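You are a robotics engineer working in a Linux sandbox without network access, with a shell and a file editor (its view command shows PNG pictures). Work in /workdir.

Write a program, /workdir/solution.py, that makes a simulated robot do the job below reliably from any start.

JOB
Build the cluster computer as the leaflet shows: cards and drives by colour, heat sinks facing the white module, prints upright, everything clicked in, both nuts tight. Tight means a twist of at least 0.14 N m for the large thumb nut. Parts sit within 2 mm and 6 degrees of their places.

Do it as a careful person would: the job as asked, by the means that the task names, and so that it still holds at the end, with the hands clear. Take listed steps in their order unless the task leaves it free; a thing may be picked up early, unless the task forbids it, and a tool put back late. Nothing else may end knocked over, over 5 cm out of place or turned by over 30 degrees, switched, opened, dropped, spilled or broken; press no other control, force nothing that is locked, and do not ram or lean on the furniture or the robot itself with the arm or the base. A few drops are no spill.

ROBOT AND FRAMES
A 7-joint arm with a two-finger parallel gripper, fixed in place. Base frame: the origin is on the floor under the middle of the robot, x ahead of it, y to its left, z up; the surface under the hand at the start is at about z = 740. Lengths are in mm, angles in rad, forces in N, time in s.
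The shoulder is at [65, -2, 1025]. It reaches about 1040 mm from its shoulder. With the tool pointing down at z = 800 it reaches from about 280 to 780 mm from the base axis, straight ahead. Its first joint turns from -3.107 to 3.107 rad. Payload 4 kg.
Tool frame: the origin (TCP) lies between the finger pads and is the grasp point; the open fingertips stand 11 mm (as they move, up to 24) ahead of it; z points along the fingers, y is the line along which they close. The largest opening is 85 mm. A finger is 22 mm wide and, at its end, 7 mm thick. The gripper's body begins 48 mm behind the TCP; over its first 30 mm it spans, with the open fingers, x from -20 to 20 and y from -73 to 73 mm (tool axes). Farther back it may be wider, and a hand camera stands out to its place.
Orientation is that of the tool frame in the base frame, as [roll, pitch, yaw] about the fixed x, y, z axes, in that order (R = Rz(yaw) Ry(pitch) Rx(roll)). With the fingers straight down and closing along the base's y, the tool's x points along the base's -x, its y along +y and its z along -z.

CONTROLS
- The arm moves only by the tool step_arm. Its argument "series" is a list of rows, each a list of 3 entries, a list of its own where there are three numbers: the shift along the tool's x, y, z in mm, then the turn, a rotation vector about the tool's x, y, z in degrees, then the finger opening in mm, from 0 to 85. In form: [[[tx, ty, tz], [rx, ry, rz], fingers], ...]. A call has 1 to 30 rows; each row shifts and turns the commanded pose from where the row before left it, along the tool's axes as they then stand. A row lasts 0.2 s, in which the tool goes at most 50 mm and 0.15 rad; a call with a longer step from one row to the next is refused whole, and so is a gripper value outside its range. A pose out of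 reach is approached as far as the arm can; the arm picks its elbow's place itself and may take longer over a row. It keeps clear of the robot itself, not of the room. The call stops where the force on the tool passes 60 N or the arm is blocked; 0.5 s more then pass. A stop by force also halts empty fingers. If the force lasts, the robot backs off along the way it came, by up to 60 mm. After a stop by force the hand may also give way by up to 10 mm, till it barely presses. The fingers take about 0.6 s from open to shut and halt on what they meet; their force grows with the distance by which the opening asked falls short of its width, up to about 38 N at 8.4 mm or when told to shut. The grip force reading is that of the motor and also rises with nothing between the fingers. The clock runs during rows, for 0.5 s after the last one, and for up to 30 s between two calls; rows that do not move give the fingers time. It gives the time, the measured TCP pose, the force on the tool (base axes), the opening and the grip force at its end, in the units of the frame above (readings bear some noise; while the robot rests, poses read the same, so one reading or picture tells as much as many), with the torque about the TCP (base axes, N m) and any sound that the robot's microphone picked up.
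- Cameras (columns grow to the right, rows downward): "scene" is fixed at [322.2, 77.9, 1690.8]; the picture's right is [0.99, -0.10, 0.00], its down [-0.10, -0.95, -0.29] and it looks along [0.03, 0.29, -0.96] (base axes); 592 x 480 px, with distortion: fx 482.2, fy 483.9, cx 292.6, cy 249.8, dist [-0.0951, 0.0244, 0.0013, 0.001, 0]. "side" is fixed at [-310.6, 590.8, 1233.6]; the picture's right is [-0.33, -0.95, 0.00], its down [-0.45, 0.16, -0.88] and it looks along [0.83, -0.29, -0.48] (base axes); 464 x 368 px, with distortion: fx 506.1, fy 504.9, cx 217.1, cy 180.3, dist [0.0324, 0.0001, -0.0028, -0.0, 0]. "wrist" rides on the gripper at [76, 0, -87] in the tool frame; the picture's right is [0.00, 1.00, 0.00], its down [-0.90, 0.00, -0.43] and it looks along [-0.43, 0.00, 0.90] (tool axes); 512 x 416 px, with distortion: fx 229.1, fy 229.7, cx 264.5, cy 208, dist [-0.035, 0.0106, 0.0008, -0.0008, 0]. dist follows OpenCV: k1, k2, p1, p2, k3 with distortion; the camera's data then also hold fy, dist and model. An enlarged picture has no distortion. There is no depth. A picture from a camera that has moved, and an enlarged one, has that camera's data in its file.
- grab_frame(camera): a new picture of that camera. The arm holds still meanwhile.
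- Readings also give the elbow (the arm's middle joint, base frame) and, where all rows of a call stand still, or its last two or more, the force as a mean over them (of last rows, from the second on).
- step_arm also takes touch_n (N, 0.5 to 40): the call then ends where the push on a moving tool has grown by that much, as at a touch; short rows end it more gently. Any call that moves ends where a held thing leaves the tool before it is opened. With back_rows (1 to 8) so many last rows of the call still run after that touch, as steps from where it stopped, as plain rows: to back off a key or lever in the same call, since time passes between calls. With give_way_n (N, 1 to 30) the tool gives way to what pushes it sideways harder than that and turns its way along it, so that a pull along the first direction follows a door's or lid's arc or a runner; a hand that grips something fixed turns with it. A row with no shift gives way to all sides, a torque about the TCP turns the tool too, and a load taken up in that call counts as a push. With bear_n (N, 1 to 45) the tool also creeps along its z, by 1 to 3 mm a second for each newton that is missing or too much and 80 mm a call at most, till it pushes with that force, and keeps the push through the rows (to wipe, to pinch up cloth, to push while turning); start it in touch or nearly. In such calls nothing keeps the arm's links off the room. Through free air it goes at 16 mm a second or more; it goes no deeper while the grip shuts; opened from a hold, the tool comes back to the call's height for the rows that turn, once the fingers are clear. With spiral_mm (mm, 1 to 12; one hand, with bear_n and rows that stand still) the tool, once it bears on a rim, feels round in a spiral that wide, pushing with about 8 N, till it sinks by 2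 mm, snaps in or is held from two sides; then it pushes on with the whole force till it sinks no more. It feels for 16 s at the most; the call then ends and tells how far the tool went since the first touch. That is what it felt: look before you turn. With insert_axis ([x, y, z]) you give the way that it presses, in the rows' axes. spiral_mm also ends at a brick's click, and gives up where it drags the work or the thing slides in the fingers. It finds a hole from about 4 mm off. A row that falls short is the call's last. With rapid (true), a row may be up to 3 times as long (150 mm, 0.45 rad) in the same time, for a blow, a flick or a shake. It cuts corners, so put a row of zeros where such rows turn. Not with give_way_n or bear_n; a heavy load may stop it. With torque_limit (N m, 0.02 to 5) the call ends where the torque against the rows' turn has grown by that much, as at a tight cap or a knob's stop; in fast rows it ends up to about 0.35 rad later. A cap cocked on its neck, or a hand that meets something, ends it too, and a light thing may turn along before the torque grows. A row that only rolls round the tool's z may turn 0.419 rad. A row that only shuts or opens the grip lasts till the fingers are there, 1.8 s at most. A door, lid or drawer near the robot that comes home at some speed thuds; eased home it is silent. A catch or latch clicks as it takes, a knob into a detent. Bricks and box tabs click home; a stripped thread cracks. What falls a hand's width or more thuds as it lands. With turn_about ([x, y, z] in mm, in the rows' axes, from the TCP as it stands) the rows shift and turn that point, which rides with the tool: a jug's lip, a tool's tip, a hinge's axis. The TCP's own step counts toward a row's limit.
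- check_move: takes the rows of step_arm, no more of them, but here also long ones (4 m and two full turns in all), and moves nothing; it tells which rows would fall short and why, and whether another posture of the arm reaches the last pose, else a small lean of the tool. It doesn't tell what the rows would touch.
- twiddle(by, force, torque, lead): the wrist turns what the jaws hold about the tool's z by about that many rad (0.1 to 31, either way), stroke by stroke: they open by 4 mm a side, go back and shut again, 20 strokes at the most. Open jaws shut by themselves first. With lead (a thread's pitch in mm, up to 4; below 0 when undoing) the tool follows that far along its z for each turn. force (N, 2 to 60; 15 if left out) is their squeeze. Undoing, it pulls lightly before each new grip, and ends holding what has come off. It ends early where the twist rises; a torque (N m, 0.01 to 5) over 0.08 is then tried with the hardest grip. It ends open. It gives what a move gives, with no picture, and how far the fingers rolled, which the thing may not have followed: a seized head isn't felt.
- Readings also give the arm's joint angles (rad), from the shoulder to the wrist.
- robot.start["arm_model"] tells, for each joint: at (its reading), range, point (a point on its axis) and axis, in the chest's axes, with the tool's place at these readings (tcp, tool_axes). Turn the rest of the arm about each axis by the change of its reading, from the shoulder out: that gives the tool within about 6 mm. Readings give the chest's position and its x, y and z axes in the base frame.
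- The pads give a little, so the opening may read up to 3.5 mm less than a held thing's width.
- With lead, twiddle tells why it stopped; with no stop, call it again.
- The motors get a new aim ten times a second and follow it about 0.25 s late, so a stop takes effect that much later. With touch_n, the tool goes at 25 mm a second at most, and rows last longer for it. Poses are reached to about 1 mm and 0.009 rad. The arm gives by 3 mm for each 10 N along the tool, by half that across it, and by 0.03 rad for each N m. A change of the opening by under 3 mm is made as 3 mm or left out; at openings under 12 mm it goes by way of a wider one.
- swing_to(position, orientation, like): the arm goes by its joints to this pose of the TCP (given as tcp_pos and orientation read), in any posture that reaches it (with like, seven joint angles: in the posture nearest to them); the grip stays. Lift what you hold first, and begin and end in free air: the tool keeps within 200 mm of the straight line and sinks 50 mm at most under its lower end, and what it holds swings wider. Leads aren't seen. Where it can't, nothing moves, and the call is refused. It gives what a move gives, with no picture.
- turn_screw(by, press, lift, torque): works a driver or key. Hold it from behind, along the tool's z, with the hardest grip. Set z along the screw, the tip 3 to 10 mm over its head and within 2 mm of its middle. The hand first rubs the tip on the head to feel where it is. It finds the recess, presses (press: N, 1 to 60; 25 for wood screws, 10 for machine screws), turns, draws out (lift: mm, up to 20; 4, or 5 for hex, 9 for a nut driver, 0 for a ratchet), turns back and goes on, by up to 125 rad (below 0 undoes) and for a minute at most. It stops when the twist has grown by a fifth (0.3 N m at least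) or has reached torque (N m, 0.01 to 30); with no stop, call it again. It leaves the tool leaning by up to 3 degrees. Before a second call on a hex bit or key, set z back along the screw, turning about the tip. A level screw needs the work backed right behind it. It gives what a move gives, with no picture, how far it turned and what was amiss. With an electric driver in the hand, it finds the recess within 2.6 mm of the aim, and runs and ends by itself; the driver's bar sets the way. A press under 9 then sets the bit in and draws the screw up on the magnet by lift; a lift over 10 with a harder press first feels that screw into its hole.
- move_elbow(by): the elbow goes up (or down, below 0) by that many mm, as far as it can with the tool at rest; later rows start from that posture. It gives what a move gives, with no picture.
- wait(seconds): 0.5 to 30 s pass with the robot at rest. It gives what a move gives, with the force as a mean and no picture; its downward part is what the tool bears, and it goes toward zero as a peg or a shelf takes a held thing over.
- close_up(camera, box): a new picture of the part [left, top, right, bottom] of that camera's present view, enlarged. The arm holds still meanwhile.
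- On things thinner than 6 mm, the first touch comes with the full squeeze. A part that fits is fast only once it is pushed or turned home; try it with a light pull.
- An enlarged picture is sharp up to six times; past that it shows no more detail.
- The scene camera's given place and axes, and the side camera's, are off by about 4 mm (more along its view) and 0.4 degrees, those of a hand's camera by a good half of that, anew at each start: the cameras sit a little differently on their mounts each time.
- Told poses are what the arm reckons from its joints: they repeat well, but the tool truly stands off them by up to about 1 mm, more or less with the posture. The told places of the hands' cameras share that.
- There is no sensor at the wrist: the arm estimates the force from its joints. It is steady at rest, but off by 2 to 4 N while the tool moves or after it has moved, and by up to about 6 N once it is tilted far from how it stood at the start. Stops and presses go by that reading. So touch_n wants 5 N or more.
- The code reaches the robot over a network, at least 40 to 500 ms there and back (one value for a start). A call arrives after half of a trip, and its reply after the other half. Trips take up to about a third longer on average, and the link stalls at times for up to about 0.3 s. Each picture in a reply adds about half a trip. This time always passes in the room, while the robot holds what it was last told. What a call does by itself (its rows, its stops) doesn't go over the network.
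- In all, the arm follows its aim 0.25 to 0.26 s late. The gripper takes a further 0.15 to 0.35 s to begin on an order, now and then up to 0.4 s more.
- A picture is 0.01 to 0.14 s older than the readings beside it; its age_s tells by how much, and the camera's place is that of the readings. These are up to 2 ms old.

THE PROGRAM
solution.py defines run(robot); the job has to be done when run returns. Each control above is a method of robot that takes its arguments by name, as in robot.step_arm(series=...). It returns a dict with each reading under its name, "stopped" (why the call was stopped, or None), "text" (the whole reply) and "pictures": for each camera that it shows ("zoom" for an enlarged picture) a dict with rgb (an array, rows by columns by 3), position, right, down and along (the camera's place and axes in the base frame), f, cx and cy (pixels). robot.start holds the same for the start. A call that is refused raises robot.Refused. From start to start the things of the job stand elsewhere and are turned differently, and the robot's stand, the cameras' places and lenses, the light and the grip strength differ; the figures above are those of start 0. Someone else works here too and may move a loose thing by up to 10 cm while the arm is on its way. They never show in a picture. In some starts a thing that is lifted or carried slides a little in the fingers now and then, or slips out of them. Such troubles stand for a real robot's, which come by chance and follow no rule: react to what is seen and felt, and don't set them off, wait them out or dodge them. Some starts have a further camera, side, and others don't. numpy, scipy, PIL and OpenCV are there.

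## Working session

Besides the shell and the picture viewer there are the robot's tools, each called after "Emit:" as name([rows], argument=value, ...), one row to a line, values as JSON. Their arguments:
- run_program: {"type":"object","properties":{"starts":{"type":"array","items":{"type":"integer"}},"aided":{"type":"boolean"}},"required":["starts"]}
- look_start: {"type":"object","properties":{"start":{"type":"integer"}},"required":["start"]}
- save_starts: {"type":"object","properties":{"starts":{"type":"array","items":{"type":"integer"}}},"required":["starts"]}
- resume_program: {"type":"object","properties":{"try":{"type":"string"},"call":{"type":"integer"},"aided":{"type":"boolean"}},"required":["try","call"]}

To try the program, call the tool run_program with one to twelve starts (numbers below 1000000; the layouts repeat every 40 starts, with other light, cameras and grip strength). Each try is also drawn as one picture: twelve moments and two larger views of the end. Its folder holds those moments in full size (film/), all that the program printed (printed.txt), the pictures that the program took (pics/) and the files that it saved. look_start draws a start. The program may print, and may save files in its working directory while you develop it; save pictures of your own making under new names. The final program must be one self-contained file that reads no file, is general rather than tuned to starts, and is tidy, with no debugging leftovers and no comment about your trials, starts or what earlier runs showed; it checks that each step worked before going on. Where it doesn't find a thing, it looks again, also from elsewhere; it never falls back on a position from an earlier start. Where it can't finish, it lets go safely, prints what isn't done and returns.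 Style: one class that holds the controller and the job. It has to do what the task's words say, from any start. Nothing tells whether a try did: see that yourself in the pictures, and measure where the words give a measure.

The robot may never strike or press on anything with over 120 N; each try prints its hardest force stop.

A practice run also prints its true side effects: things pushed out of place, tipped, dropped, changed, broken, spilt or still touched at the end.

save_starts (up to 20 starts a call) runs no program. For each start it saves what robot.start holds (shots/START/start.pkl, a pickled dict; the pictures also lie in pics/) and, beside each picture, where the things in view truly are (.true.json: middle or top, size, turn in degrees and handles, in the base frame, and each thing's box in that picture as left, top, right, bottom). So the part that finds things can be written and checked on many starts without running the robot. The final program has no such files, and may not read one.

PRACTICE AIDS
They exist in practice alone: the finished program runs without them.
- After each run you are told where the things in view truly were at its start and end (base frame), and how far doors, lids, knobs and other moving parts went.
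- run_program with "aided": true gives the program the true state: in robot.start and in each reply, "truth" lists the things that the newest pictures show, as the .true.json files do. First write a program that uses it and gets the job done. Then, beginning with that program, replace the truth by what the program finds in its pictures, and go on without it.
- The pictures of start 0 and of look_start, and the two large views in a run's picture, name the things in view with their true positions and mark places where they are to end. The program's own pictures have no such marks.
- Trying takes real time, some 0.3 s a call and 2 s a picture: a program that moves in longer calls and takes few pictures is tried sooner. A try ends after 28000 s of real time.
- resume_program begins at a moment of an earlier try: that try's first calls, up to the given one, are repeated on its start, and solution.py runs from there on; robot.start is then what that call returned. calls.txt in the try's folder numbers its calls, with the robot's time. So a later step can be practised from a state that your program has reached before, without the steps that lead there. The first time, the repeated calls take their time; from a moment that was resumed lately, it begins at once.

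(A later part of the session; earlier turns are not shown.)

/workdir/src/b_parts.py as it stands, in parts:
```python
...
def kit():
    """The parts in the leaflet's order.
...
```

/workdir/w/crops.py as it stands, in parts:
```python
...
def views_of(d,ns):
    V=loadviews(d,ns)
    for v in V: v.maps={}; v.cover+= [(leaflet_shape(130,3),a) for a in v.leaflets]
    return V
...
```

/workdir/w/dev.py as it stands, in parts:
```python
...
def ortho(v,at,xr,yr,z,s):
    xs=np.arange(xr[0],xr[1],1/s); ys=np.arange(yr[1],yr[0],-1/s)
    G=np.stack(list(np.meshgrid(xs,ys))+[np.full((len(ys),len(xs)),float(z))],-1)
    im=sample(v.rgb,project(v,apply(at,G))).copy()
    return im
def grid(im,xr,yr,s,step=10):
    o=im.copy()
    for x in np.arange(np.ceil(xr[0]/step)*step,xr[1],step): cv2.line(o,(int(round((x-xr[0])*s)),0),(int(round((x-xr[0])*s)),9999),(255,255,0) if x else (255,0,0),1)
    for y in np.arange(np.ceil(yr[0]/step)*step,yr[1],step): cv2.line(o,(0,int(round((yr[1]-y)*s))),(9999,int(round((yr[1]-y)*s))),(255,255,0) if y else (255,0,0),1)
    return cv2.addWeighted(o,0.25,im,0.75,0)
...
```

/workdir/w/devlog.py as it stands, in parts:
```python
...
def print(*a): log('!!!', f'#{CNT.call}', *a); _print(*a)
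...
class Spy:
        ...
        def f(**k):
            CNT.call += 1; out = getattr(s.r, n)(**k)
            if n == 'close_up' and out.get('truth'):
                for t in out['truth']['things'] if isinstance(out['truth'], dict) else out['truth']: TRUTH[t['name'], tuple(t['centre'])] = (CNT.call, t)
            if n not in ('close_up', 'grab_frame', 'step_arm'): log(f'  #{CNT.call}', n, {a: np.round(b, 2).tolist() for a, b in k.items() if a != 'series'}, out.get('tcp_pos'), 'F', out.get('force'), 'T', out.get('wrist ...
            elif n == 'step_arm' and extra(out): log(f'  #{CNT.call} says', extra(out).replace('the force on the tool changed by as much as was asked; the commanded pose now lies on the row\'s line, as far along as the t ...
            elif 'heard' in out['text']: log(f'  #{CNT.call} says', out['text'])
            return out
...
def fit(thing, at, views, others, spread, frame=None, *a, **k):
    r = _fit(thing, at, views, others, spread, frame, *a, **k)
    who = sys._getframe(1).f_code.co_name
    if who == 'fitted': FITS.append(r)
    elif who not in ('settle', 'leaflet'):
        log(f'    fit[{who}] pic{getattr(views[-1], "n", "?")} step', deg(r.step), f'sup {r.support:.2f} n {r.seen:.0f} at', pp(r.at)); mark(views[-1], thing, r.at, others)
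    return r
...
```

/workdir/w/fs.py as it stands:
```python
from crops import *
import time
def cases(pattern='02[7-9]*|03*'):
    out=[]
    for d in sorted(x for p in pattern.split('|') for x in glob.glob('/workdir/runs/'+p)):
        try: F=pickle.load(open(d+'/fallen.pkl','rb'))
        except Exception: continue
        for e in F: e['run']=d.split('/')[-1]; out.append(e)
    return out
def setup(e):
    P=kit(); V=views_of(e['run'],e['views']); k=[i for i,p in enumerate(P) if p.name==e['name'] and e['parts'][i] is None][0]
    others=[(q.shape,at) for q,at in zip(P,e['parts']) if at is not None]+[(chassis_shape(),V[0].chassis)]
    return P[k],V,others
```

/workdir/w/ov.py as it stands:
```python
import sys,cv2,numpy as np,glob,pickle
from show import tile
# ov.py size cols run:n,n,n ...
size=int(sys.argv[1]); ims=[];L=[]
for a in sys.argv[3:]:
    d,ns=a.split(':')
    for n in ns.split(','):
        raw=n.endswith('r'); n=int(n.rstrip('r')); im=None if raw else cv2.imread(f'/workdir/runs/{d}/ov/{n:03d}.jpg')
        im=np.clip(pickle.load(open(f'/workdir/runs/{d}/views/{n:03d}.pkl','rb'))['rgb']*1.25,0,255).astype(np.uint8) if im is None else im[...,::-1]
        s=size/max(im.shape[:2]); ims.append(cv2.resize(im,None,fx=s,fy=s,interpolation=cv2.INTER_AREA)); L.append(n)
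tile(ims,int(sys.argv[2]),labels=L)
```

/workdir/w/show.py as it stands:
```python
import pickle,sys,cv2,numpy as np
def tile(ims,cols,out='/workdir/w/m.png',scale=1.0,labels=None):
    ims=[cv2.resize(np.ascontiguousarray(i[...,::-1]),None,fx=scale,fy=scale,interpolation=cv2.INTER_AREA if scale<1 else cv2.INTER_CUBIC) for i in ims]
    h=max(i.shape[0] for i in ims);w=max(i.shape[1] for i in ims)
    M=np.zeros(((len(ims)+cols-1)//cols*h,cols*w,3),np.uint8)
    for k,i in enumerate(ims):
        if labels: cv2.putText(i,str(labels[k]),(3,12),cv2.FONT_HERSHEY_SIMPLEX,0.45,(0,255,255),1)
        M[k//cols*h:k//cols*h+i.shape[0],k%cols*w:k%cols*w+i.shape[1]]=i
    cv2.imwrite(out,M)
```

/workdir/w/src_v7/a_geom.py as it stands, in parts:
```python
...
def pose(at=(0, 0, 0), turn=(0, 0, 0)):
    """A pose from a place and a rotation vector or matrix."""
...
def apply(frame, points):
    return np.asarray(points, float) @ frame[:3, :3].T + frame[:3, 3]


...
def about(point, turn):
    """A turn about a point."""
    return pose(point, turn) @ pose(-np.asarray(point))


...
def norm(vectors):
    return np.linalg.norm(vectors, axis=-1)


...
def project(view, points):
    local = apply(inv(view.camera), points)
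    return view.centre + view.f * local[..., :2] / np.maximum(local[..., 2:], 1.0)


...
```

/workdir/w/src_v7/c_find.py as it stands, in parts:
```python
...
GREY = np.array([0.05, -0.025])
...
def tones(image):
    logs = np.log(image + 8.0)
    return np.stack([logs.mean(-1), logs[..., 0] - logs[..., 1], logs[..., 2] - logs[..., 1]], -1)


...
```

```bash
cd /workdir; s=407; awk '/===== 5 fan/{on=1} /===== 6/{on=0} on' runs/029_start$s/log.txt | grep -vE "^  #[0-9]+ move.*[0-9] $" | head -60 | cut -c1-260
```

```text
===== 5 fan
    plan 50 [-0.    0.   48.83] cost 0.00 gap 60.0 [  0.46 681.34 789.1   -0.    -0.     1.49] 0.7s along [ 0. -0. -1.] 
    confirm pic167 step [ 0.09 -0.28 -0.5  -0.07  0.01 -0.55] sup 0.75 match 0.94 n 88 at [673.  299.7 739.8  20.8   0.2]
    confirm pic170 step [ 0.07 -0.04 -0.24 -0.04  0.01  0.44] sup 0.78 match 0.78 n 91 at [673.  299.7 739.5  21.2   0.2]
  #173 says heard: thud | stopped in row 10: the held thing left the tool; the commanded pose is now the measured one
  #173 move [437.3 417.1 908.4  46.2   0.1] miss [ 34.36  69.41   1.02  -0.34   0.12 -20.07]  F [0.9, 1.3, 0.9] gap 15.7 t=269.8 STOP
!!! #173 fan: it slipped out of the fingers
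== saved c173 at call 173 t=269.8 real 461 cpu 43 joints [0.812, 0.796, 0.195, 1.117, -0.143, 1.237, 0.531]
    fallen pics 177-184 9s 0.50 (0.46/0.72) [575. 273. 765.] up [ 0. -0.  1.] | 0.48 (0.48/1.00) [701. 201. 784.] up [0.52 0.66 0.55] | 0.47 (0.47/1.00) [716. 163. 754.] up [0.2  0.98 0.06] TRUE [([545.0, 350.0, 754.0], 90, -22.0)]
    fallen pics 187-191 7s 0.24 (0.30/0.67) [563. 280. 758.] up [ 0.11  0.99 -0.01] | 0.24 (0.30/0.68) [549. 311. 762.] up [-0.26  0.96  0.05] | 0.22 (0.29/0.66) [560. 284. 762.] up [-0.07 -1.    0.03] TRUE [([545.0, 350.0, 754.0], 90, -22.0)]
    fallen pics 194-198 7s 0.49 (0.49/0.98) [700. 182. 754.] up [ 0.03  1.   -0.  ] | 0.46 (0.46/0.98) [700. 182. 754.] up [-0.03 -1.    0.  ] | 0.40 (0.40/1.00) [709. 173. 754.] up [-0.03  1.   -0.04] TRUE [([545.0, 350.0, 754.0], 90, -22.0)]
    fallen pics 201-205 7s 0.45 (0.45/0.98) [700. 182. 754.] up [-0.01 -1.    0.  ] | 0.45 (0.45/0.98) [700. 182. 754.] up [-0.    1.   -0.01] | 0.45 (0.45/0.98) [700. 182. 754.] up [0.01 1.   0.  ] TRUE [([545.0, 350.0, 754.0], 90, -22.0)]
    fallen pics 207-211 7s 0.43 (0.41/0.83) [551. 296. 750.] up [-0. -1. -0.] | 0.37 (0.66/0.48) [546. 350. 755.] up [0.05 0.98 0.17] | 0.36 (0.68/0.45) [547. 350. 755.] up [-0.02 -0.98  0.18] TRUE [([545.0, 350.0, 754.0], 90, -22.0)]
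    fallen pics 213-229 12s 0.56 (0.56/0.93) [699. 182. 755.] up [-0.02  1.    0.07] | 0.56 (0.52/0.95) [103. 285. 765.] up [ 0. -0.  1.] | 0.48 (0.49/0.84) [155. 202. 765.] up [0.06 0.97 0.25] TRUE [([545.0, 350.0, 754.0], 90, -22.0)]
    fallen pics 231-235 7s 0.47 (0.47/0.97) [700. 182. 754.] up [-0.  1.  0.] | 0.46 (0.46/0.98) [700. 182. 754.] up [ 0.  1. -0.] | 0.46 (0.46/0.98) [700. 182. 754.] up [-0. -1. -0.] TRUE [([545.0, 350.0, 754.0], 90, -22.0)]
    fallen pics 237-241 6s 0.18 (0.24/0.44) [117. 326. 765.] up [-0.01  0.02  1.  ] | 0.18 (0.24/0.44) [117. 326. 765.] up [ 0.01 -0.02  1.  ] | 0.14 (0.15/0.80) [118. 209. 771.] up [0.16 0.98 0.13] TRUE [([545.0, 350.0, 754.0], 90, -22.0)]
    fallen pics 244-248 8s 0.29 (0.27/0.92) [139. 191. 750.] up [ 0. -1. -0.] | 0.29 (0.27/0.92) [139. 191. 750.] up [-0.  1. -0.] | 0.29 (0.27/0.92) [139. 191. 750.] up [-0. -1. -0.] TRUE [([545.0, 350.0, 754.0], 90, -22.0)]
    fallen pics 250-254 8s 0.20 (0.24/0.50) [ 98. 247. 772.] up [0.31 0.54 0.79] | 0.15 (0.19/0.45) [ 96. 249. 765.] up [-0.  0.  1.] | 0.14 (0.26/0.46) [144. 244. 778.] up [-0.09  0.98  0.19] TRUE [([545.0, 350.0, 754.0], 90, -22.0)]
!!! #254 fan: it is nowhere to be seen
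== saved c254 at call 254 t=490.9 real 746 cpu 125 joints [0.796, 0.25, -0.66, 2.091, 0.202, 0.859, 1.7]
    search fan 0.51 (0.51/0.80) [513. 470. 134.] | 0.44 (0.44/0.74) [556. 308. 111.] | 0.39 (0.39/0.84) [439. 420.  12.]
survey
    search fan 0.60 (0.60/1.00) [770.  90. 136.] | 0.59 (0.59/1.00) [327. 220. 136.] | 0.55 (0.55/1.00) [344. 203. 136.]
    search nut 0.71 (0.71/0.92) [608. 421.  -0.] | 0.54 (0.54/0.98) [125. 609.  -0.] | 0.43 (0.51/0.51) [278. 692.  -0.]
  leaflets [array([579. , 535.7, 740.4, -45.6,  60. ]), array([204.3, 878.8, 740. , -44.6,  60. ])] unknown []
    plan 50 [-0.    0.   48.83] cost 0.00 gap 60.0 [  0.69 345.62 788.9   -0.     0.     0.11] 0.4s along [ 0. -0. -1.] 
    confirm pic282 step [ 3.36  0.39  0.04  0.   -0.   -0.96] sup 0.43 match 0.37 n 37 at [329.4 217.5 740.1 -45.1   0. ]
!!! #282 fan: it is not where it was seen
== saved c282 at call 282 t=539.3 real 849 cpu 137 joints [0.557, 0.421, -0.176, 2.124, 0.138, 0.609, -0.035]
    fallen pics 286-293 11s 0.64 (0.64/0.70) [317.  60. 766.] up [-0.1   0.03  0.99] | 0.32 (0.36/0.53) [227. 229. 766.] up [ 0.05 -0.03  1.  ] | 0.30 (0.28/1.00) [138. 187. 750.] up [ 0.  1. -0.] TRUE [([545.0, 350.0, 754.0], 90, -22.0)]
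    fallen pics 296-300 11s 0.22 (0.27/0.45) [362.  84. 765.] up [ 0. -0.  1.] | 0.21 (0.27/0.44) [363.  84. 765.] up [0. 0. 1.] | 0.20 (0.25/0.45) [340. 108. 765.] up [ 0. -0.  1.] TRUE [([545.0, 350.0, 754.0], 90, -22.0)]
    fallen pics 302-306 9s 0.26 (0.24/0.61) [175. 178. 765.] up [ 0. -0.  1.] | 0.25 (0.29/0.53) [183. 179. 783.] up [-0.08  0.31  0.95] | 0.25 (0.29/0.53) [183. 179. 783.] up [ 0.08 -0.31  0.95] TRUE [([545.0, 350.0, 754.0], 90, -22.0)]
    fallen pics 308-312 8s 0.27 (0.25/0.86) [139. 191. 750.] up [-0.  1. -0.] | 0.18 (0.18/0.73) [159. 177. 765.] up [-0.  0.  1.] | 0.18 (0.17/0.91) [139. 190. 750.] up [-0. -1. -0.] TRUE [([545.0, 350.0, 754.0], 90, -22.0)]
    fallen pics 315-319 7s 0.27 (0.25/0.92) [139. 191. 750.] up [-0. -1. -0.] | 0.27 (0.25/0.92) [139. 191. 750.] up [ 0.  1. -0.] | 0.22 (0.22/0.81) [155. 183. 765.] up [ 0. -0.  1.] TRUE [([545.0, 350.0, 754.0], 90, -22.0)]
    fallen pics 321-337 15s 0.57 (0.53/0.99) [287. 159. 765.] up [-0.  0.  1.] | 0.54 (0.54/0.97) [107. 689. 757.] up [0.16 0.99 0.04] | 0.51 (0.51/0.90) [299. 179. 791.] up [-0.41  0.63  0.66] TRUE [([545.0, 350.0, 754.0], 90, -22.0)]
    fallen pics 339-343 12s 0.33 (0.30/0.60) [281. 178. 765.] up [-0. -0.  1.] | 0.32 (0.29/0.61) [280. 178. 765.] up [0. 0. 1.] | 0.22 (0.25/0.48) [286. 162. 765.] up [-0. -0.  1.] TRUE [([545.0, 350.0, 754.0], 90, -22.0)]
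    fallen pics 345-349 12s 0.53 (0.53/0.89) [104. 689. 754.] up [-0.02 -1.   -0.01] | 0.53 (0.53/0.89) [104. 689. 754.] up [ 0.02  1.   -0.01] | 0.51 (0.51/0.89) [104. 689. 754.] up [ 0.01 -1.   -0.01] TRUE [([545.0, 350.0, 754.0], 90, -22.0)]
    fallen pics 352-356 10s 0.35 (0.32/0.95) [137. 206. 765.] up [-0.  0.  1.] | 0.35 (0.32/0.95) [137. 206. 765.] up [ 0. -0.  1.] | 0.29 (0.29/0.89) [136. 202. 767.] up [ 0.15 -0.9   0.42] TRUE [([545.0, 350.0, 754.0], 90, -22.0)]
    fallen pics 359-363 9s 0.15 (0.22/0.41) [323. 153. 791.] up [-0.24  0.53  0.82] | 0.15 (0.22/0.41) [323. 153. 791.] up [ 0.24 -0.53  0.82] | 0.14 (0.20/0.44) [309. 167. 790.] up [-0.13 -0.73  0.67] TRUE [([545.0, 350.0, 754.0], 90, -22.0)]
!!! #363 fan: it is nowhere to be seen
== saved c363 at call 363 t=782.1 real 1432 cpu 243 joints [0.152, 0.171, -0.494, 2.152, 0.108, 0.838, 1.789]
    search fan 0.49 (0.49/0.99) [344. 208. 136.] | 0.47 (0.47/0.99) [381. 218. 134.] | 0.45 (0.45/0.88) [420. 154.  45.]
    plan 50 [ 0.   -0.   48.83] cost 0.00 gap 60.0 [  0.63 352.32 788.56  -0.     0.     0.17] 0.2s along [-0.  0. -1.] 
    confirm pic373 step [ 2.24  3.17  0.03 -0.    0.   -1.39] sup 0.44 match 0.38 n 38 at [340.4 207.4 739.8 134.8   0. ]
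!!! #373 fan: it is not where it was seen
== saved c373 at call 373 t=805.9 real 1462 cpu 244 joints [0.428, 0.435, -0.26, 2.107, 0.182, 0.618, -0.007]
    search fan 0.49 (0.49/0.70) [263.  73.  31.] | 0.45 (0.45/0.92) [362. 190. 136.] | 0.40 (0.40/1.00) [313. 258.  46.]
survey
    search fan 0.45 (0.45/0.96) [211. 274. 117.] | 0.44 (0.44/0.95) [389. 177. 135.] | 0.39 (0.39/0.97) [204. 229.  44.]
  leaflets [array([579. , 535.7, 740.4, -45.6,  60. ]), array([204.3, 878.8, 740. , -44.6,  60. ])] unknown ['fan']
    search fan 0.57 (0.57/0.86) [366. 214. 136.] | 0.51 (0.51/0.95) [335. 208. 135.] | 0.49 (0.49/0.92) [314. 272. 136.]
    plan 50 [ 0.   -0.   48.83] cost 0.00 gap 60.0 [  0.61 373.05 788.66  -0.     0.     0.19] 0.3s along [-0.  0. -1.] 
    confirm pic407 step [-2.    1.72 -0.06 -0.   -0.   -0.52] sup 0.47 match 0.68 n 41 at [365.7 211.4 739.8 135.2   0. ]
!!! #407 fan: it is not where it was seen
== saved c407 at call 407 t=848.0 real 1543 cpu 255 joints [0.398, 0.475, -0.274, 2.035, 0.194, 0.656, -0.003]
    fallen pics 411-418 11s 0.41 (0.41/0.61) [208. 250. 764.] up [-0.05 -0.04  1.  ] | 0.30 (0.28/0.82) [212. 176. 765.] up [-0. -0.  1.] | 0.24 (0.24/1.00) [149. 180. 772.] up [0.21 0.93 0.29] TRUE [([545.0, 350.0, 754.0], 90, -22.0)]
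    fallen pics 420-424 11s 0.39 (0.36/1.00) [138. 191. 750.] up [ 0. -1.  0.] | 0.39 (0.36/1.00) [138. 191. 750.] up [0. 1. 0.] | 0.38 (0.35/1.00) [138. 191. 750.] up [-0. -1.  0.] TRUE [([545.0, 350.0, 754.0], 90, -22.0)]
    fallen pics 427-431 11s 0.30 (0.32/0.80) [142. 192. 757.] up [ 0.08 -0.99  0.11] | 0.30 (0.32/0.80) [142. 192. 757.] up [-0.08  0.99  0.11] | 0.30 (0.28/0.93) [139. 192. 750.] up [-0. -1. -0.] TRUE [([545.0, 350.0, 754.0], 90, -22.0)]
    fallen pics 433-437 10s 0.17 (0.17/0.85) [150. 179. 766.] up [0.32 0.92 0.25] | 0.17 (0.17/0.93) [123. 187. 768.] up [-0.02 -1.    0.05] | 0.17 (0.17/1.00) [126. 178. 764.] up [-0.09  0.99  0.11] TRUE [([545.0, 350.0, 754.0], 90, -22.0)]
  #438 says out of reach, approached as far as the arm can: row 21 (row 21: the arm would meet the robot's body; short by 6.0 mm and 0.105 rad)
```

```bash
cd /workdir/w; python ov.py 520 3 029_start407:167r,170r,207r,209r,211r,194; 
```

```text
(no output)
```

View /workdir/w/m.png

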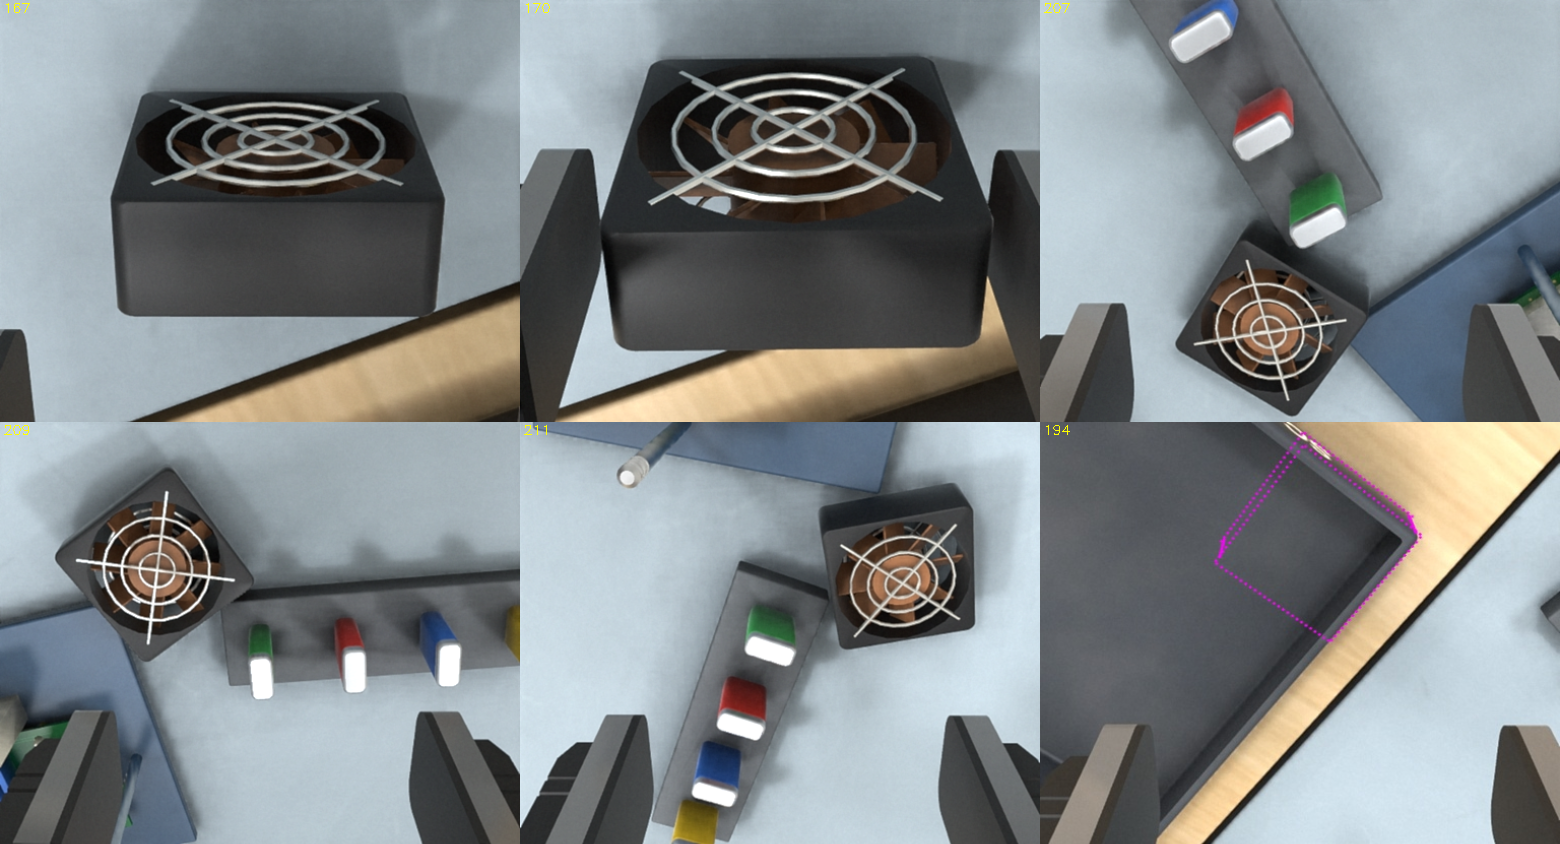

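```bash
cd /workdir/w; cat crops.py | head -20; cat > t27.py <<'E'
from fs import *
P=kit(); p=P[5]
V=views_of('029_start407',[207,209,211]); at=pose((545,350,754),np.radians(-22)*Z)@pose(turn=np.pi/2*X)@pose(-25*Z)
best=max((fit(p.shape,about((545,350,754),a*Z)@at,V,(),(3,3,3,.2,.2,.2),pose((545,350,754)),(3,1.5,.6,.3)) for a in np.arange(0,1.57,.2)),key=lambda f:f.support)
print(best.support,best.at)
ims=[]
def face(at,v,y):
    s=np.sign(apply(inv(at),v.camera[:3,3])[1]); F=at@pose((0,s*y,25),-s*np.pi/2*X)
    return grid(np.clip(ortho(v,F,(-28,28),(-28,28),0,9)*1.3,0,255).astype(np.uint8),(-28,28),(-28,28),9,5)
for v in V: ims.append(face(best.at,v,10.5))
W=views_of('029_start407',[167,170]); b=fit(p.shape,pose((673,299.7,740),np.radians(21)*Z),W,(),(2,2,1,.01,.01,.05)); print(b.support)
ims+=[face(b.at,W[0],10.5),face(b.at,W[1],10.5),face(b.at,W[1],11.5)]
tile(ims,3)
v=V[1]; 
for name,pt in (('hub',(4,-8,33)),('hub2',(8,-8,25+3)),('rim',(22,-10,45))):
    for s in (1,-1):
        t=(tones(v.image)-v.mat); px=project(v,apply(best.at,np.array(pt)*(1,s,1))); x=t[int(px[1]),int(px[0])]; g=x[1:]-GREY; print(name,x,np.degrees(np.arctan2(g[1],g[0])),norm(g))
E
OMP_NUM_THREADS=1 python t27.py
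```

```text
from dev import *
def views_of(d,ns):
    V=loadviews(d,ns)
    for v in V: v.maps={}; v.cover+= [(leaflet_shape(130,3),a) for a in v.leaflets]
    return V
def crop(v,pt,r=40,size=200):
    p=project(v,np.asarray(pt,float)); s=v.f/apply(inv(v.camera),pt)[2]*r
    if not (0<p[0]<v.rgb.shape[1] and 0<p[1]<v.rgb.shape[0]): return None
    M=np.array([[2*s/size,0,p[0]-s],[0,2*s/size,p[1]-s]])
    return cv2.warpAffine(v.rgb,M,(size,size),flags=cv2.INTER_CUBIC|cv2.WARP_INVERSE_MAP)
if __name__=='__main__':
    d=sys.argv[1]; a,b=int(sys.argv[2]),int(sys.argv[3]); pt=[float(x) for x in sys.argv[4:7]]; r=float(sys.argv[7])
    V=views_of(d,range(a,b+1)); C=[(crop(v,pt,r,300),v.n) for v in V]; C=[c for c in C if c[0] is not None]
    tile([c[0] for c in C],4,labels=[c[1] for c in C]); print(V[0].rgb.shape,V[0].f)
0.6894105790594657 [[  0.91   0.17  -0.38 556.02]
 [ -0.38  -0.04  -0.92 373.01]
 [ -0.17   0.99   0.02 754.04]
 [  0.     0.     0.     1.  ]]
0.8011681209598823
hub [-0.91  0.34 -0.27] -39.57254631778214 0.3822222893124558
hub [-0.62  0.36 -0.26] -37.067301299692744 0.39146924620467305
hub2 [-0.73  0.38 -0.28] -38.49523224332056 0.4161790794918004
hub2 [-0.64  0.39 -0.3 ] -38.75046616503914 0.43908538617681836
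rim [-1.07  0.07 -0.04] -36.373329627925315 0.023189767094453983
rim [-1.02  0.07 -0.03] -17.296551424377203 0.022737369525161515
```

View /workdir/w/m.png

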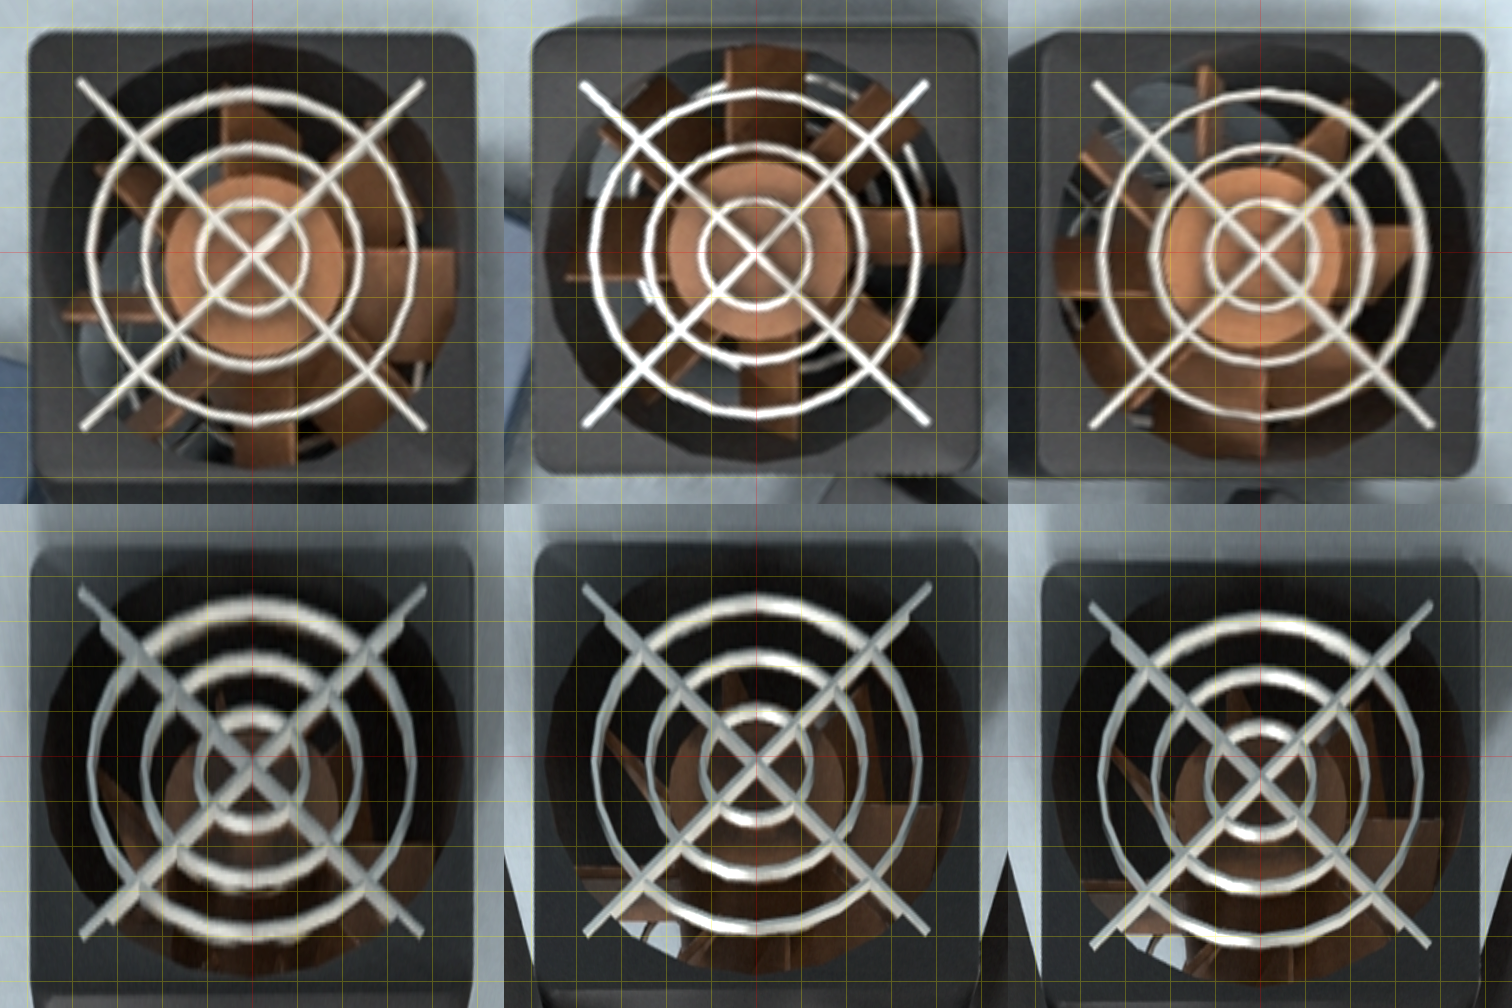

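```bash
cd /workdir; for x in "406 1" "407 1" "415 2" "417 2"; do set -- $x; echo "### $1"; awk "/===== $2 /{on=1} /===== $(($2+1)) /{on=0} on" runs/029_start$1/log.txt | grep -B14 -A16 "would not go" | grep -vE "fit\[sight|saved" | sed -E "s/ +/ /g; s/the commanded pose is now the measured one//" | cut -c1-220; done
```

```text
### 406
 #68 move [309.9 383.2 783.2 134. 0.6] miss [ -0.01 0.69 -16.01 0.07 -0.06 -0.02] {'touch_n': 8.0} F [0.0, -0.1, 1.7] gap 34.0 t=133.4 STOP
 feel pic69 sup 0.78 wide 0.81 n 48 in hand [-1.03 -0.11 -0.15 0.04 0.52 -0.04] 
 sight miss [-0.44 0.8 6.25 0.04 -0.05 -0.13]
 #70 says stopped in row 8: touch
 #70 move [310.5 383.8 782.9 134.1 0.5] miss [ -0.04 -0.85 -15.07 -0.49 0.05 -0.12] {'touch_n': 21} F [0.7, -0.1, 0.8] gap 34.0 t=136.3 STOP
 feel pic71 sup 0.78 wide 0.81 n 48 in hand [-0.97 -0.17 -0.2 0.02 0.55 -0.03] 
 sight miss [-0.36 0.24 4.73 0.47 -0.01 -0.03]
 #72 says the tool went since the first touch: [0.4, 0.3, -1.4]
 #72 move [309.8 383. 797.8 134.2 0.7] miss [-0.16 0.92 1.36 1.07 0.04 -0.4 ] {'bear_n': 21, 'spiral_mm': 3.0} F [-6.3, -2.5, 5.2] gap 34.0 t=154.1 
 feel pic73 sup 0.77 wide 0.79 n 44 in hand [-1.03 -0.08 -0.15 0.03 0.51 -0.04] 
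 sight miss [-0.42 0.3 3.43 -0.61 0.07 0.32]
!!! #73 white module: it would not go into its seat
 #74 move [310.7 383.6 812.4 134.5 0.9] miss [-1.5 4.66 2.73 -0.85 -0.17 0.47] F [-1.0, 0.1, -1.4] gap 34.0 t=155.5 
 #75 move [310.3 382.8 895.3 134.2 0.5] miss [-0.4 0.1 -0.44 -0.24 -0.1 0.04] F [1.8, 0.3, -2.0] gap 34.0 t=157.1 
 feel pic76 sup 0.77 wide 0.77 n 47 in hand [-0.94 -0.12 -0.24 0.03 0.46 -0.03] 
 sight miss [ 0.36 0.25 102.42 0.18 -0.08 -0.01]
 #77 move [310.3 382.7 870.4 134.2 0.5] miss [ 0.64 -0.47 -0.35 0.23 -0.19 -0.02] F [-0.9, 0.9, 0.2] gap 34.0 t=158.7 
 #78 move [310.3 382.9 802. 134.2 0.4] miss [-0.26 -0.52 0.63 -0. -0. 0. ] {'touch_n': 8.0} F [0.5, 0.1, 1.9] gap 34.0 t=162.2 
 feel pic79 sup 0.78 wide 0.79 n 47 in hand [-0.97 -0.08 -0.15 0.03 0.55 -0.03] 
 sight miss [ 0.26 -0.78 8.54 -0.34 -0.23 -0.05]
 #80 move [310.4 383. 802. 134.2 0.5] miss [ 0.03 0.32 0.18 -0.11 -0.04 -0.03] {'touch_n': 8.0} F [0.2, 0.5, 0.8] gap 34.0 t=163.7 
 feel pic81 sup 0.77 wide 0.80 n 47 in hand [-0.94 -0.09 -0.15 0.03 0.56 -0.03] 
 sight miss [ 0.12 0.44 8.82 -0.3 -0.23 -0.06]
 #82 says stopped in row 3: touch
### 407
 #70 move [448.3 331.7 783.1 -44.2 0.3] miss [ 0.04 -0.9 -16.32 -0.02 -0.01 0. ] {'touch_n': 8.0} F [-1.3, 1.2, 2.2] gap 33.9 t=120.1 STOP
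 feel pic71 sup 0.76 wide 0.78 n 36 in hand [-0.35 -0.03 -0.33 0.02 -0.01 -0.03] 
 sight miss [-0.04 1.16 6.16 0.07 0.28 -0.01]
 #72 says stopped in row 8: touch
 #72 move [449.1 332.3 782.9 -44.2 0.3] miss [ -0.03 0.45 -16.4 0.29 -0.23 0.09] {'touch_n': 21} F [-0.8, 1.3, 2.5] gap 33.9 t=122.6 STOP
 feel pic73 sup 0.76 wide 0.78 n 36 in hand [-0.36 -0.03 -0.35 0.02 -0.05 -0.03] 
 sight miss [ 0.26 0.98 6.12 0.33 0.39 -0.1 ]
 #74 says the tool went since the first touch: [-2.2, 0.0, -2.3] | stopped in row 5: it sank and bears again, or is held from two sides; 
 #74 move [448.7 331.7 799.3 -44.3 0.6] miss [-1.59 1.19 2.83 0.71 2.57 -0.19] {'bear_n': 21, 'spiral_mm': 3.0} F [0.7, 0.7, 1.7] gap 33.9 t=130.9 STOP
 feel pic75 sup 0.76 wide 0.78 n 36 in hand [-0.48 -0.03 -0.51 0.02 0.18 -0.02] 
 sight miss [ 0.19 0. 3.24 1.03 -1.92 0.13]
!!! #75 white module: it would not go into its seat
 #76 move [446.7 331.9 812.5 -44.1 2.3] miss [-0.2 0.23 0.01 0.08 -0.1 -0.01] F [0.9, 1.1, 0.4] gap 33.9 t=131.9 
 #77 move [448. 331.8 895.6 -44.2 0.2] miss [ 0.46 -0.66 -0.59 0.07 -0.01 -0.19] F [-2.3, -0.3, -1.3] gap 33.9 t=133.3 
 feel pic78 sup 0.77 wide 0.79 n 47 in hand [-0.2 -0.02 -0.45 0.03 -0.48 -0.04] 
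 sight miss [ 1.04 0.56 102.79 0.04 -0.68 0.13]
 #79 move [448. 331.3 870.8 -44.2 0.5] miss [-0.21 -0.03 0.64 -0.25 -0.12 0.29] F [0.5, 0.6, -0.4] gap 33.9 t=134.4 
 #80 move [448.1 331.4 802. -44.5 0.6] miss [-0.15 -0.3 -0.86 0.11 0. -0.06] {'touch_n': 8.0} F [-0.2, 0.4, 0.1] gap 33.9 t=137.7 
 feel pic81 sup 0.75 wide 0.76 n 36 in hand [-0.39 -0.05 -0.52 0.03 0.06 -0.04] 
 sight miss [ 0. 0.02 9.38 -0.2 0.57 -0.19]
 #82 says stopped in row 4: touch
 #82 move [448.3 331.7 784.7 -44.4 0.5] miss [ 0.01 -0.74 -14.68 0.08 -0.06 0. ] {'touch_n': 8.0} F [0.5, 0.0, 2.8] gap 33.9 t=139.3 STOP
 feel pic83 sup 0.76 wide 0.77 n 39 in hand [-0.34 -0.03 -0.31 0.02 -0.13 -0.03] 
 sight miss [ 0.34 0.98 6.29 -0.14 0.4 -0.19]
### 415
 #80 move [460.4 194.1 783.7 -87.5 0.5] miss [ -0.29 -0.52 -14.21 -0.13 -0.11 0.01] {'touch_n': 8.0} F [0.0, 0.3, 0.9] gap 33.9 t=133.5 STOP
 feel pic81 sup 0.78 wide 0.81 n 45 in hand [-0.51 -0.19 0.06 0.03 0.16 -0.03] 
 sight miss [-0.39 1.05 5.03 0.01 0.67 -0.32]
 #82 says stopped in row 8: touch
 #82 move [461.1 194.4 781.4 -87.5 0.5] miss [ 0.07 0.79 -15.86 -0.14 -0.07 0.02] {'touch_n': 21} F [-0.9, -0.4, 1.5] gap 33.9 t=135.8 STOP
 feel pic83 sup 0.77 wide 0.80 n 44 in hand [-0.45 -0.18 0.03 0.04 0.16 -0.03] 
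 sight miss [-0.43 0.46 4.53 -0.05 0.66 -0.34]
 #84 says the tool went since the first touch: [-0.7, 0.8, -1.0] | stopped in row 5: it sank and bears again, or is held from two sides; 
 #84 move [460.6 194.4 797.2 -87.5 0.5] miss [-0.72 0.77 1.25 0.79 1.42 0.35] {'bear_n': 21, 'spiral_mm': 3.0} F [-0.2, -0.4, -0.5] gap 33.9 t=144.9 STOP
 feel pic85 sup 0.78 wide 0.80 n 45 in hand [-0.43 -0.18 0.06 0.03 0.09 -0.02] 
 sight miss [-0.41 0.39 3.48 0.87 -0.84 -0.63]
!!! #85 orange module: it would not go into its seat
 #86 move [459.5 195.1 812.1 -87.9 1.3] miss [-0.21 0.06 -0.04 -0.12 -0. 0.03] F [1.5, 1.4, -1.1] gap 33.9 t=146.0 
 #87 move [460. 194.3 895. -87.2 0.1] miss [ 0.3 -0.6 -0.3 0.06 0.2 0.16] F [0.8, -0.1, 0.1] gap 33.9 t=147.4 
 feel pic88 sup 0.77 wide 0.80 n 48 in hand [-0.02 -0.13 0.12 0.03 -0.74 -0.03] 
 sight miss [ 0.44 0.71 102.58 0.21 -1.04 -0.19]
 #89 move [460. 193.9 870.1 -87.2 0.7] miss [ 0.04 -0.21 0.67 -0.25 -0.07 -0.26] F [-0.8, -0.7, 1.5] gap 33.9 t=148.4 
 #90 move [460.2 193.9 801.5 -86.9 0.8] miss [-0.25 0.72 -0.11 -0. -0. -0. ] {'touch_n': 8.0} F [0.3, -0.2, -1.2] gap 33.9 t=151.7 
 feel pic91 sup 0.77 wide 0.79 n 47 in hand [-0.49 -0.22 0.04 0.02 0.17 -0.01] 
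 sight miss [-0.31 -0.64 8.99 -0.11 0.94 0.36]
 #92 move [459.9 194.5 801.7 -87.2 0.2] miss [ 0.12 0.2 -0.09 -0.23 -0.22 0.15] {'touch_n': 8.0} F [1.2, -0.9, -0.8] gap 33.9 t=152.8 
 feel pic93 sup 0.77 wide 0.79 n 47 in hand [-0.47 -0.2 0.03 0.02 0.18 -0.01] 
 sight miss [-0.15 -0.21 8.94 -0.11 0.24 -0.17]
 #94 says stopped in row 3: touch
### 417
 #88 move [321.5 494.5 784.3 130.4 0.2] miss [ 0.75 0.44 -14.86 -0.18 0.04 0.02] {'touch_n': 8.0} F [-0.6, 0.4, 0.5] gap 34.0 t=180.5 STOP
 feel pic89 sup 0.76 wide 0.78 n 49 in hand [-1.26 -0.23 -0.47 -0.02 0.17 0.02] 
 sight miss [-0.46 0.31 5.92 0.24 -0.22 -0.22]
 #90 says stopped in row 9: touch
 #90 move [321.5 495.2 782.8 130.4 0.3] miss [ 0.09 -0.07 -14.98 -0. 0.06 0.01] {'touch_n': 21} F [-0.5, 0.4, 0.1] gap 34.0 t=183.7 STOP
 feel pic91 sup 0.79 wide 0.80 n 48 in hand [-1.15 -0.23 -0.27 -0.02 0.07 0.02] 
 sight miss [-0.4 0.27 4.87 0.24 -0.06 -0.17]
 #92 says the tool went since the first touch: [-0.3, 0.0, -1.4]
 #92 move [321.4 495. 797.8 130.4 0.3] miss [ 0.36 -0.15 1.44 -0.12 -0.29 0.84] {'bear_n': 21, 'spiral_mm': 3.0} F [-0.7, -4.1, 9.3] gap 34.0 t=201.8 
 feel pic93 sup 0.78 wide 0.80 n 48 in hand [-1.15 -0.22 -0.39 0. 0.07 -0. ] 
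 sight miss [-0.39 0.03 3.39 0.36 -0.32 -1.07]
!!! #93 orange module: it would not go into its seat
 #94 move [321. 494.8 812.5 129.6 0.4] miss [ 1.48 -0.74 5.87 -0.08 -0.02 -0.99] F [-0.5, 0.7, -1.3] gap 34.0 t=203.7 
 #95 move [321.6 494.6 895.4 130.6 0.1] miss [-0.95 0.8 -0.64 0.38 0.16 0.07] F [-0.9, 0.4, -1.2] gap 34.0 t=205.4 
 feel pic96 sup 0.79 wide 0.80 n 59 in hand [-1.38 -0.2 -0.49 0.01 0.33 -0.02] 
 sight miss [ 0.46 0.56 103.22 -0.38 -0.1 -0.04]
 #97 move [321.9 494.6 871.3 130.6 0.3] miss [ 0.81 -0.07 -0.26 -0.27 -0.15 0.05] F [-0.4, 0.8, -0.4] gap 34.0 t=207.2 
 #98 move [321.7 494.5 802.1 130.6 0.3] miss [-0.61 -0.51 1.02 0.06 -0. 0. ] {'touch_n': 8.0} F [-0.4, -0.1, 1.4] gap 34.0 t=210.8 
 feel pic99 sup 0.78 wide 0.79 n 49 in hand [-1.24 -0.2 -0.4 -0.03 0.11 0.02] 
 sight miss [ 0.5 -0.65 8.26 0.16 0.15 -0.01]
 #100 move [321.7 494.4 802.1 130.6 0.3] miss [ 0.48 0.44 0.53 -0.02 -0.08 0.04] {'touch_n': 8.0} F [-0.5, 0.1, 1.5] gap 34.0 t=212.6 
 feel pic101 sup 0.78 wide 0.79 n 50 in hand [-1.13 -0.19 -0.31 -0.03 -0.09 0.02] 
 sight miss [-0.34 0.08 8.34 0.18 0.37 -0.05]
 #102 says stopped in row 4: touch
```

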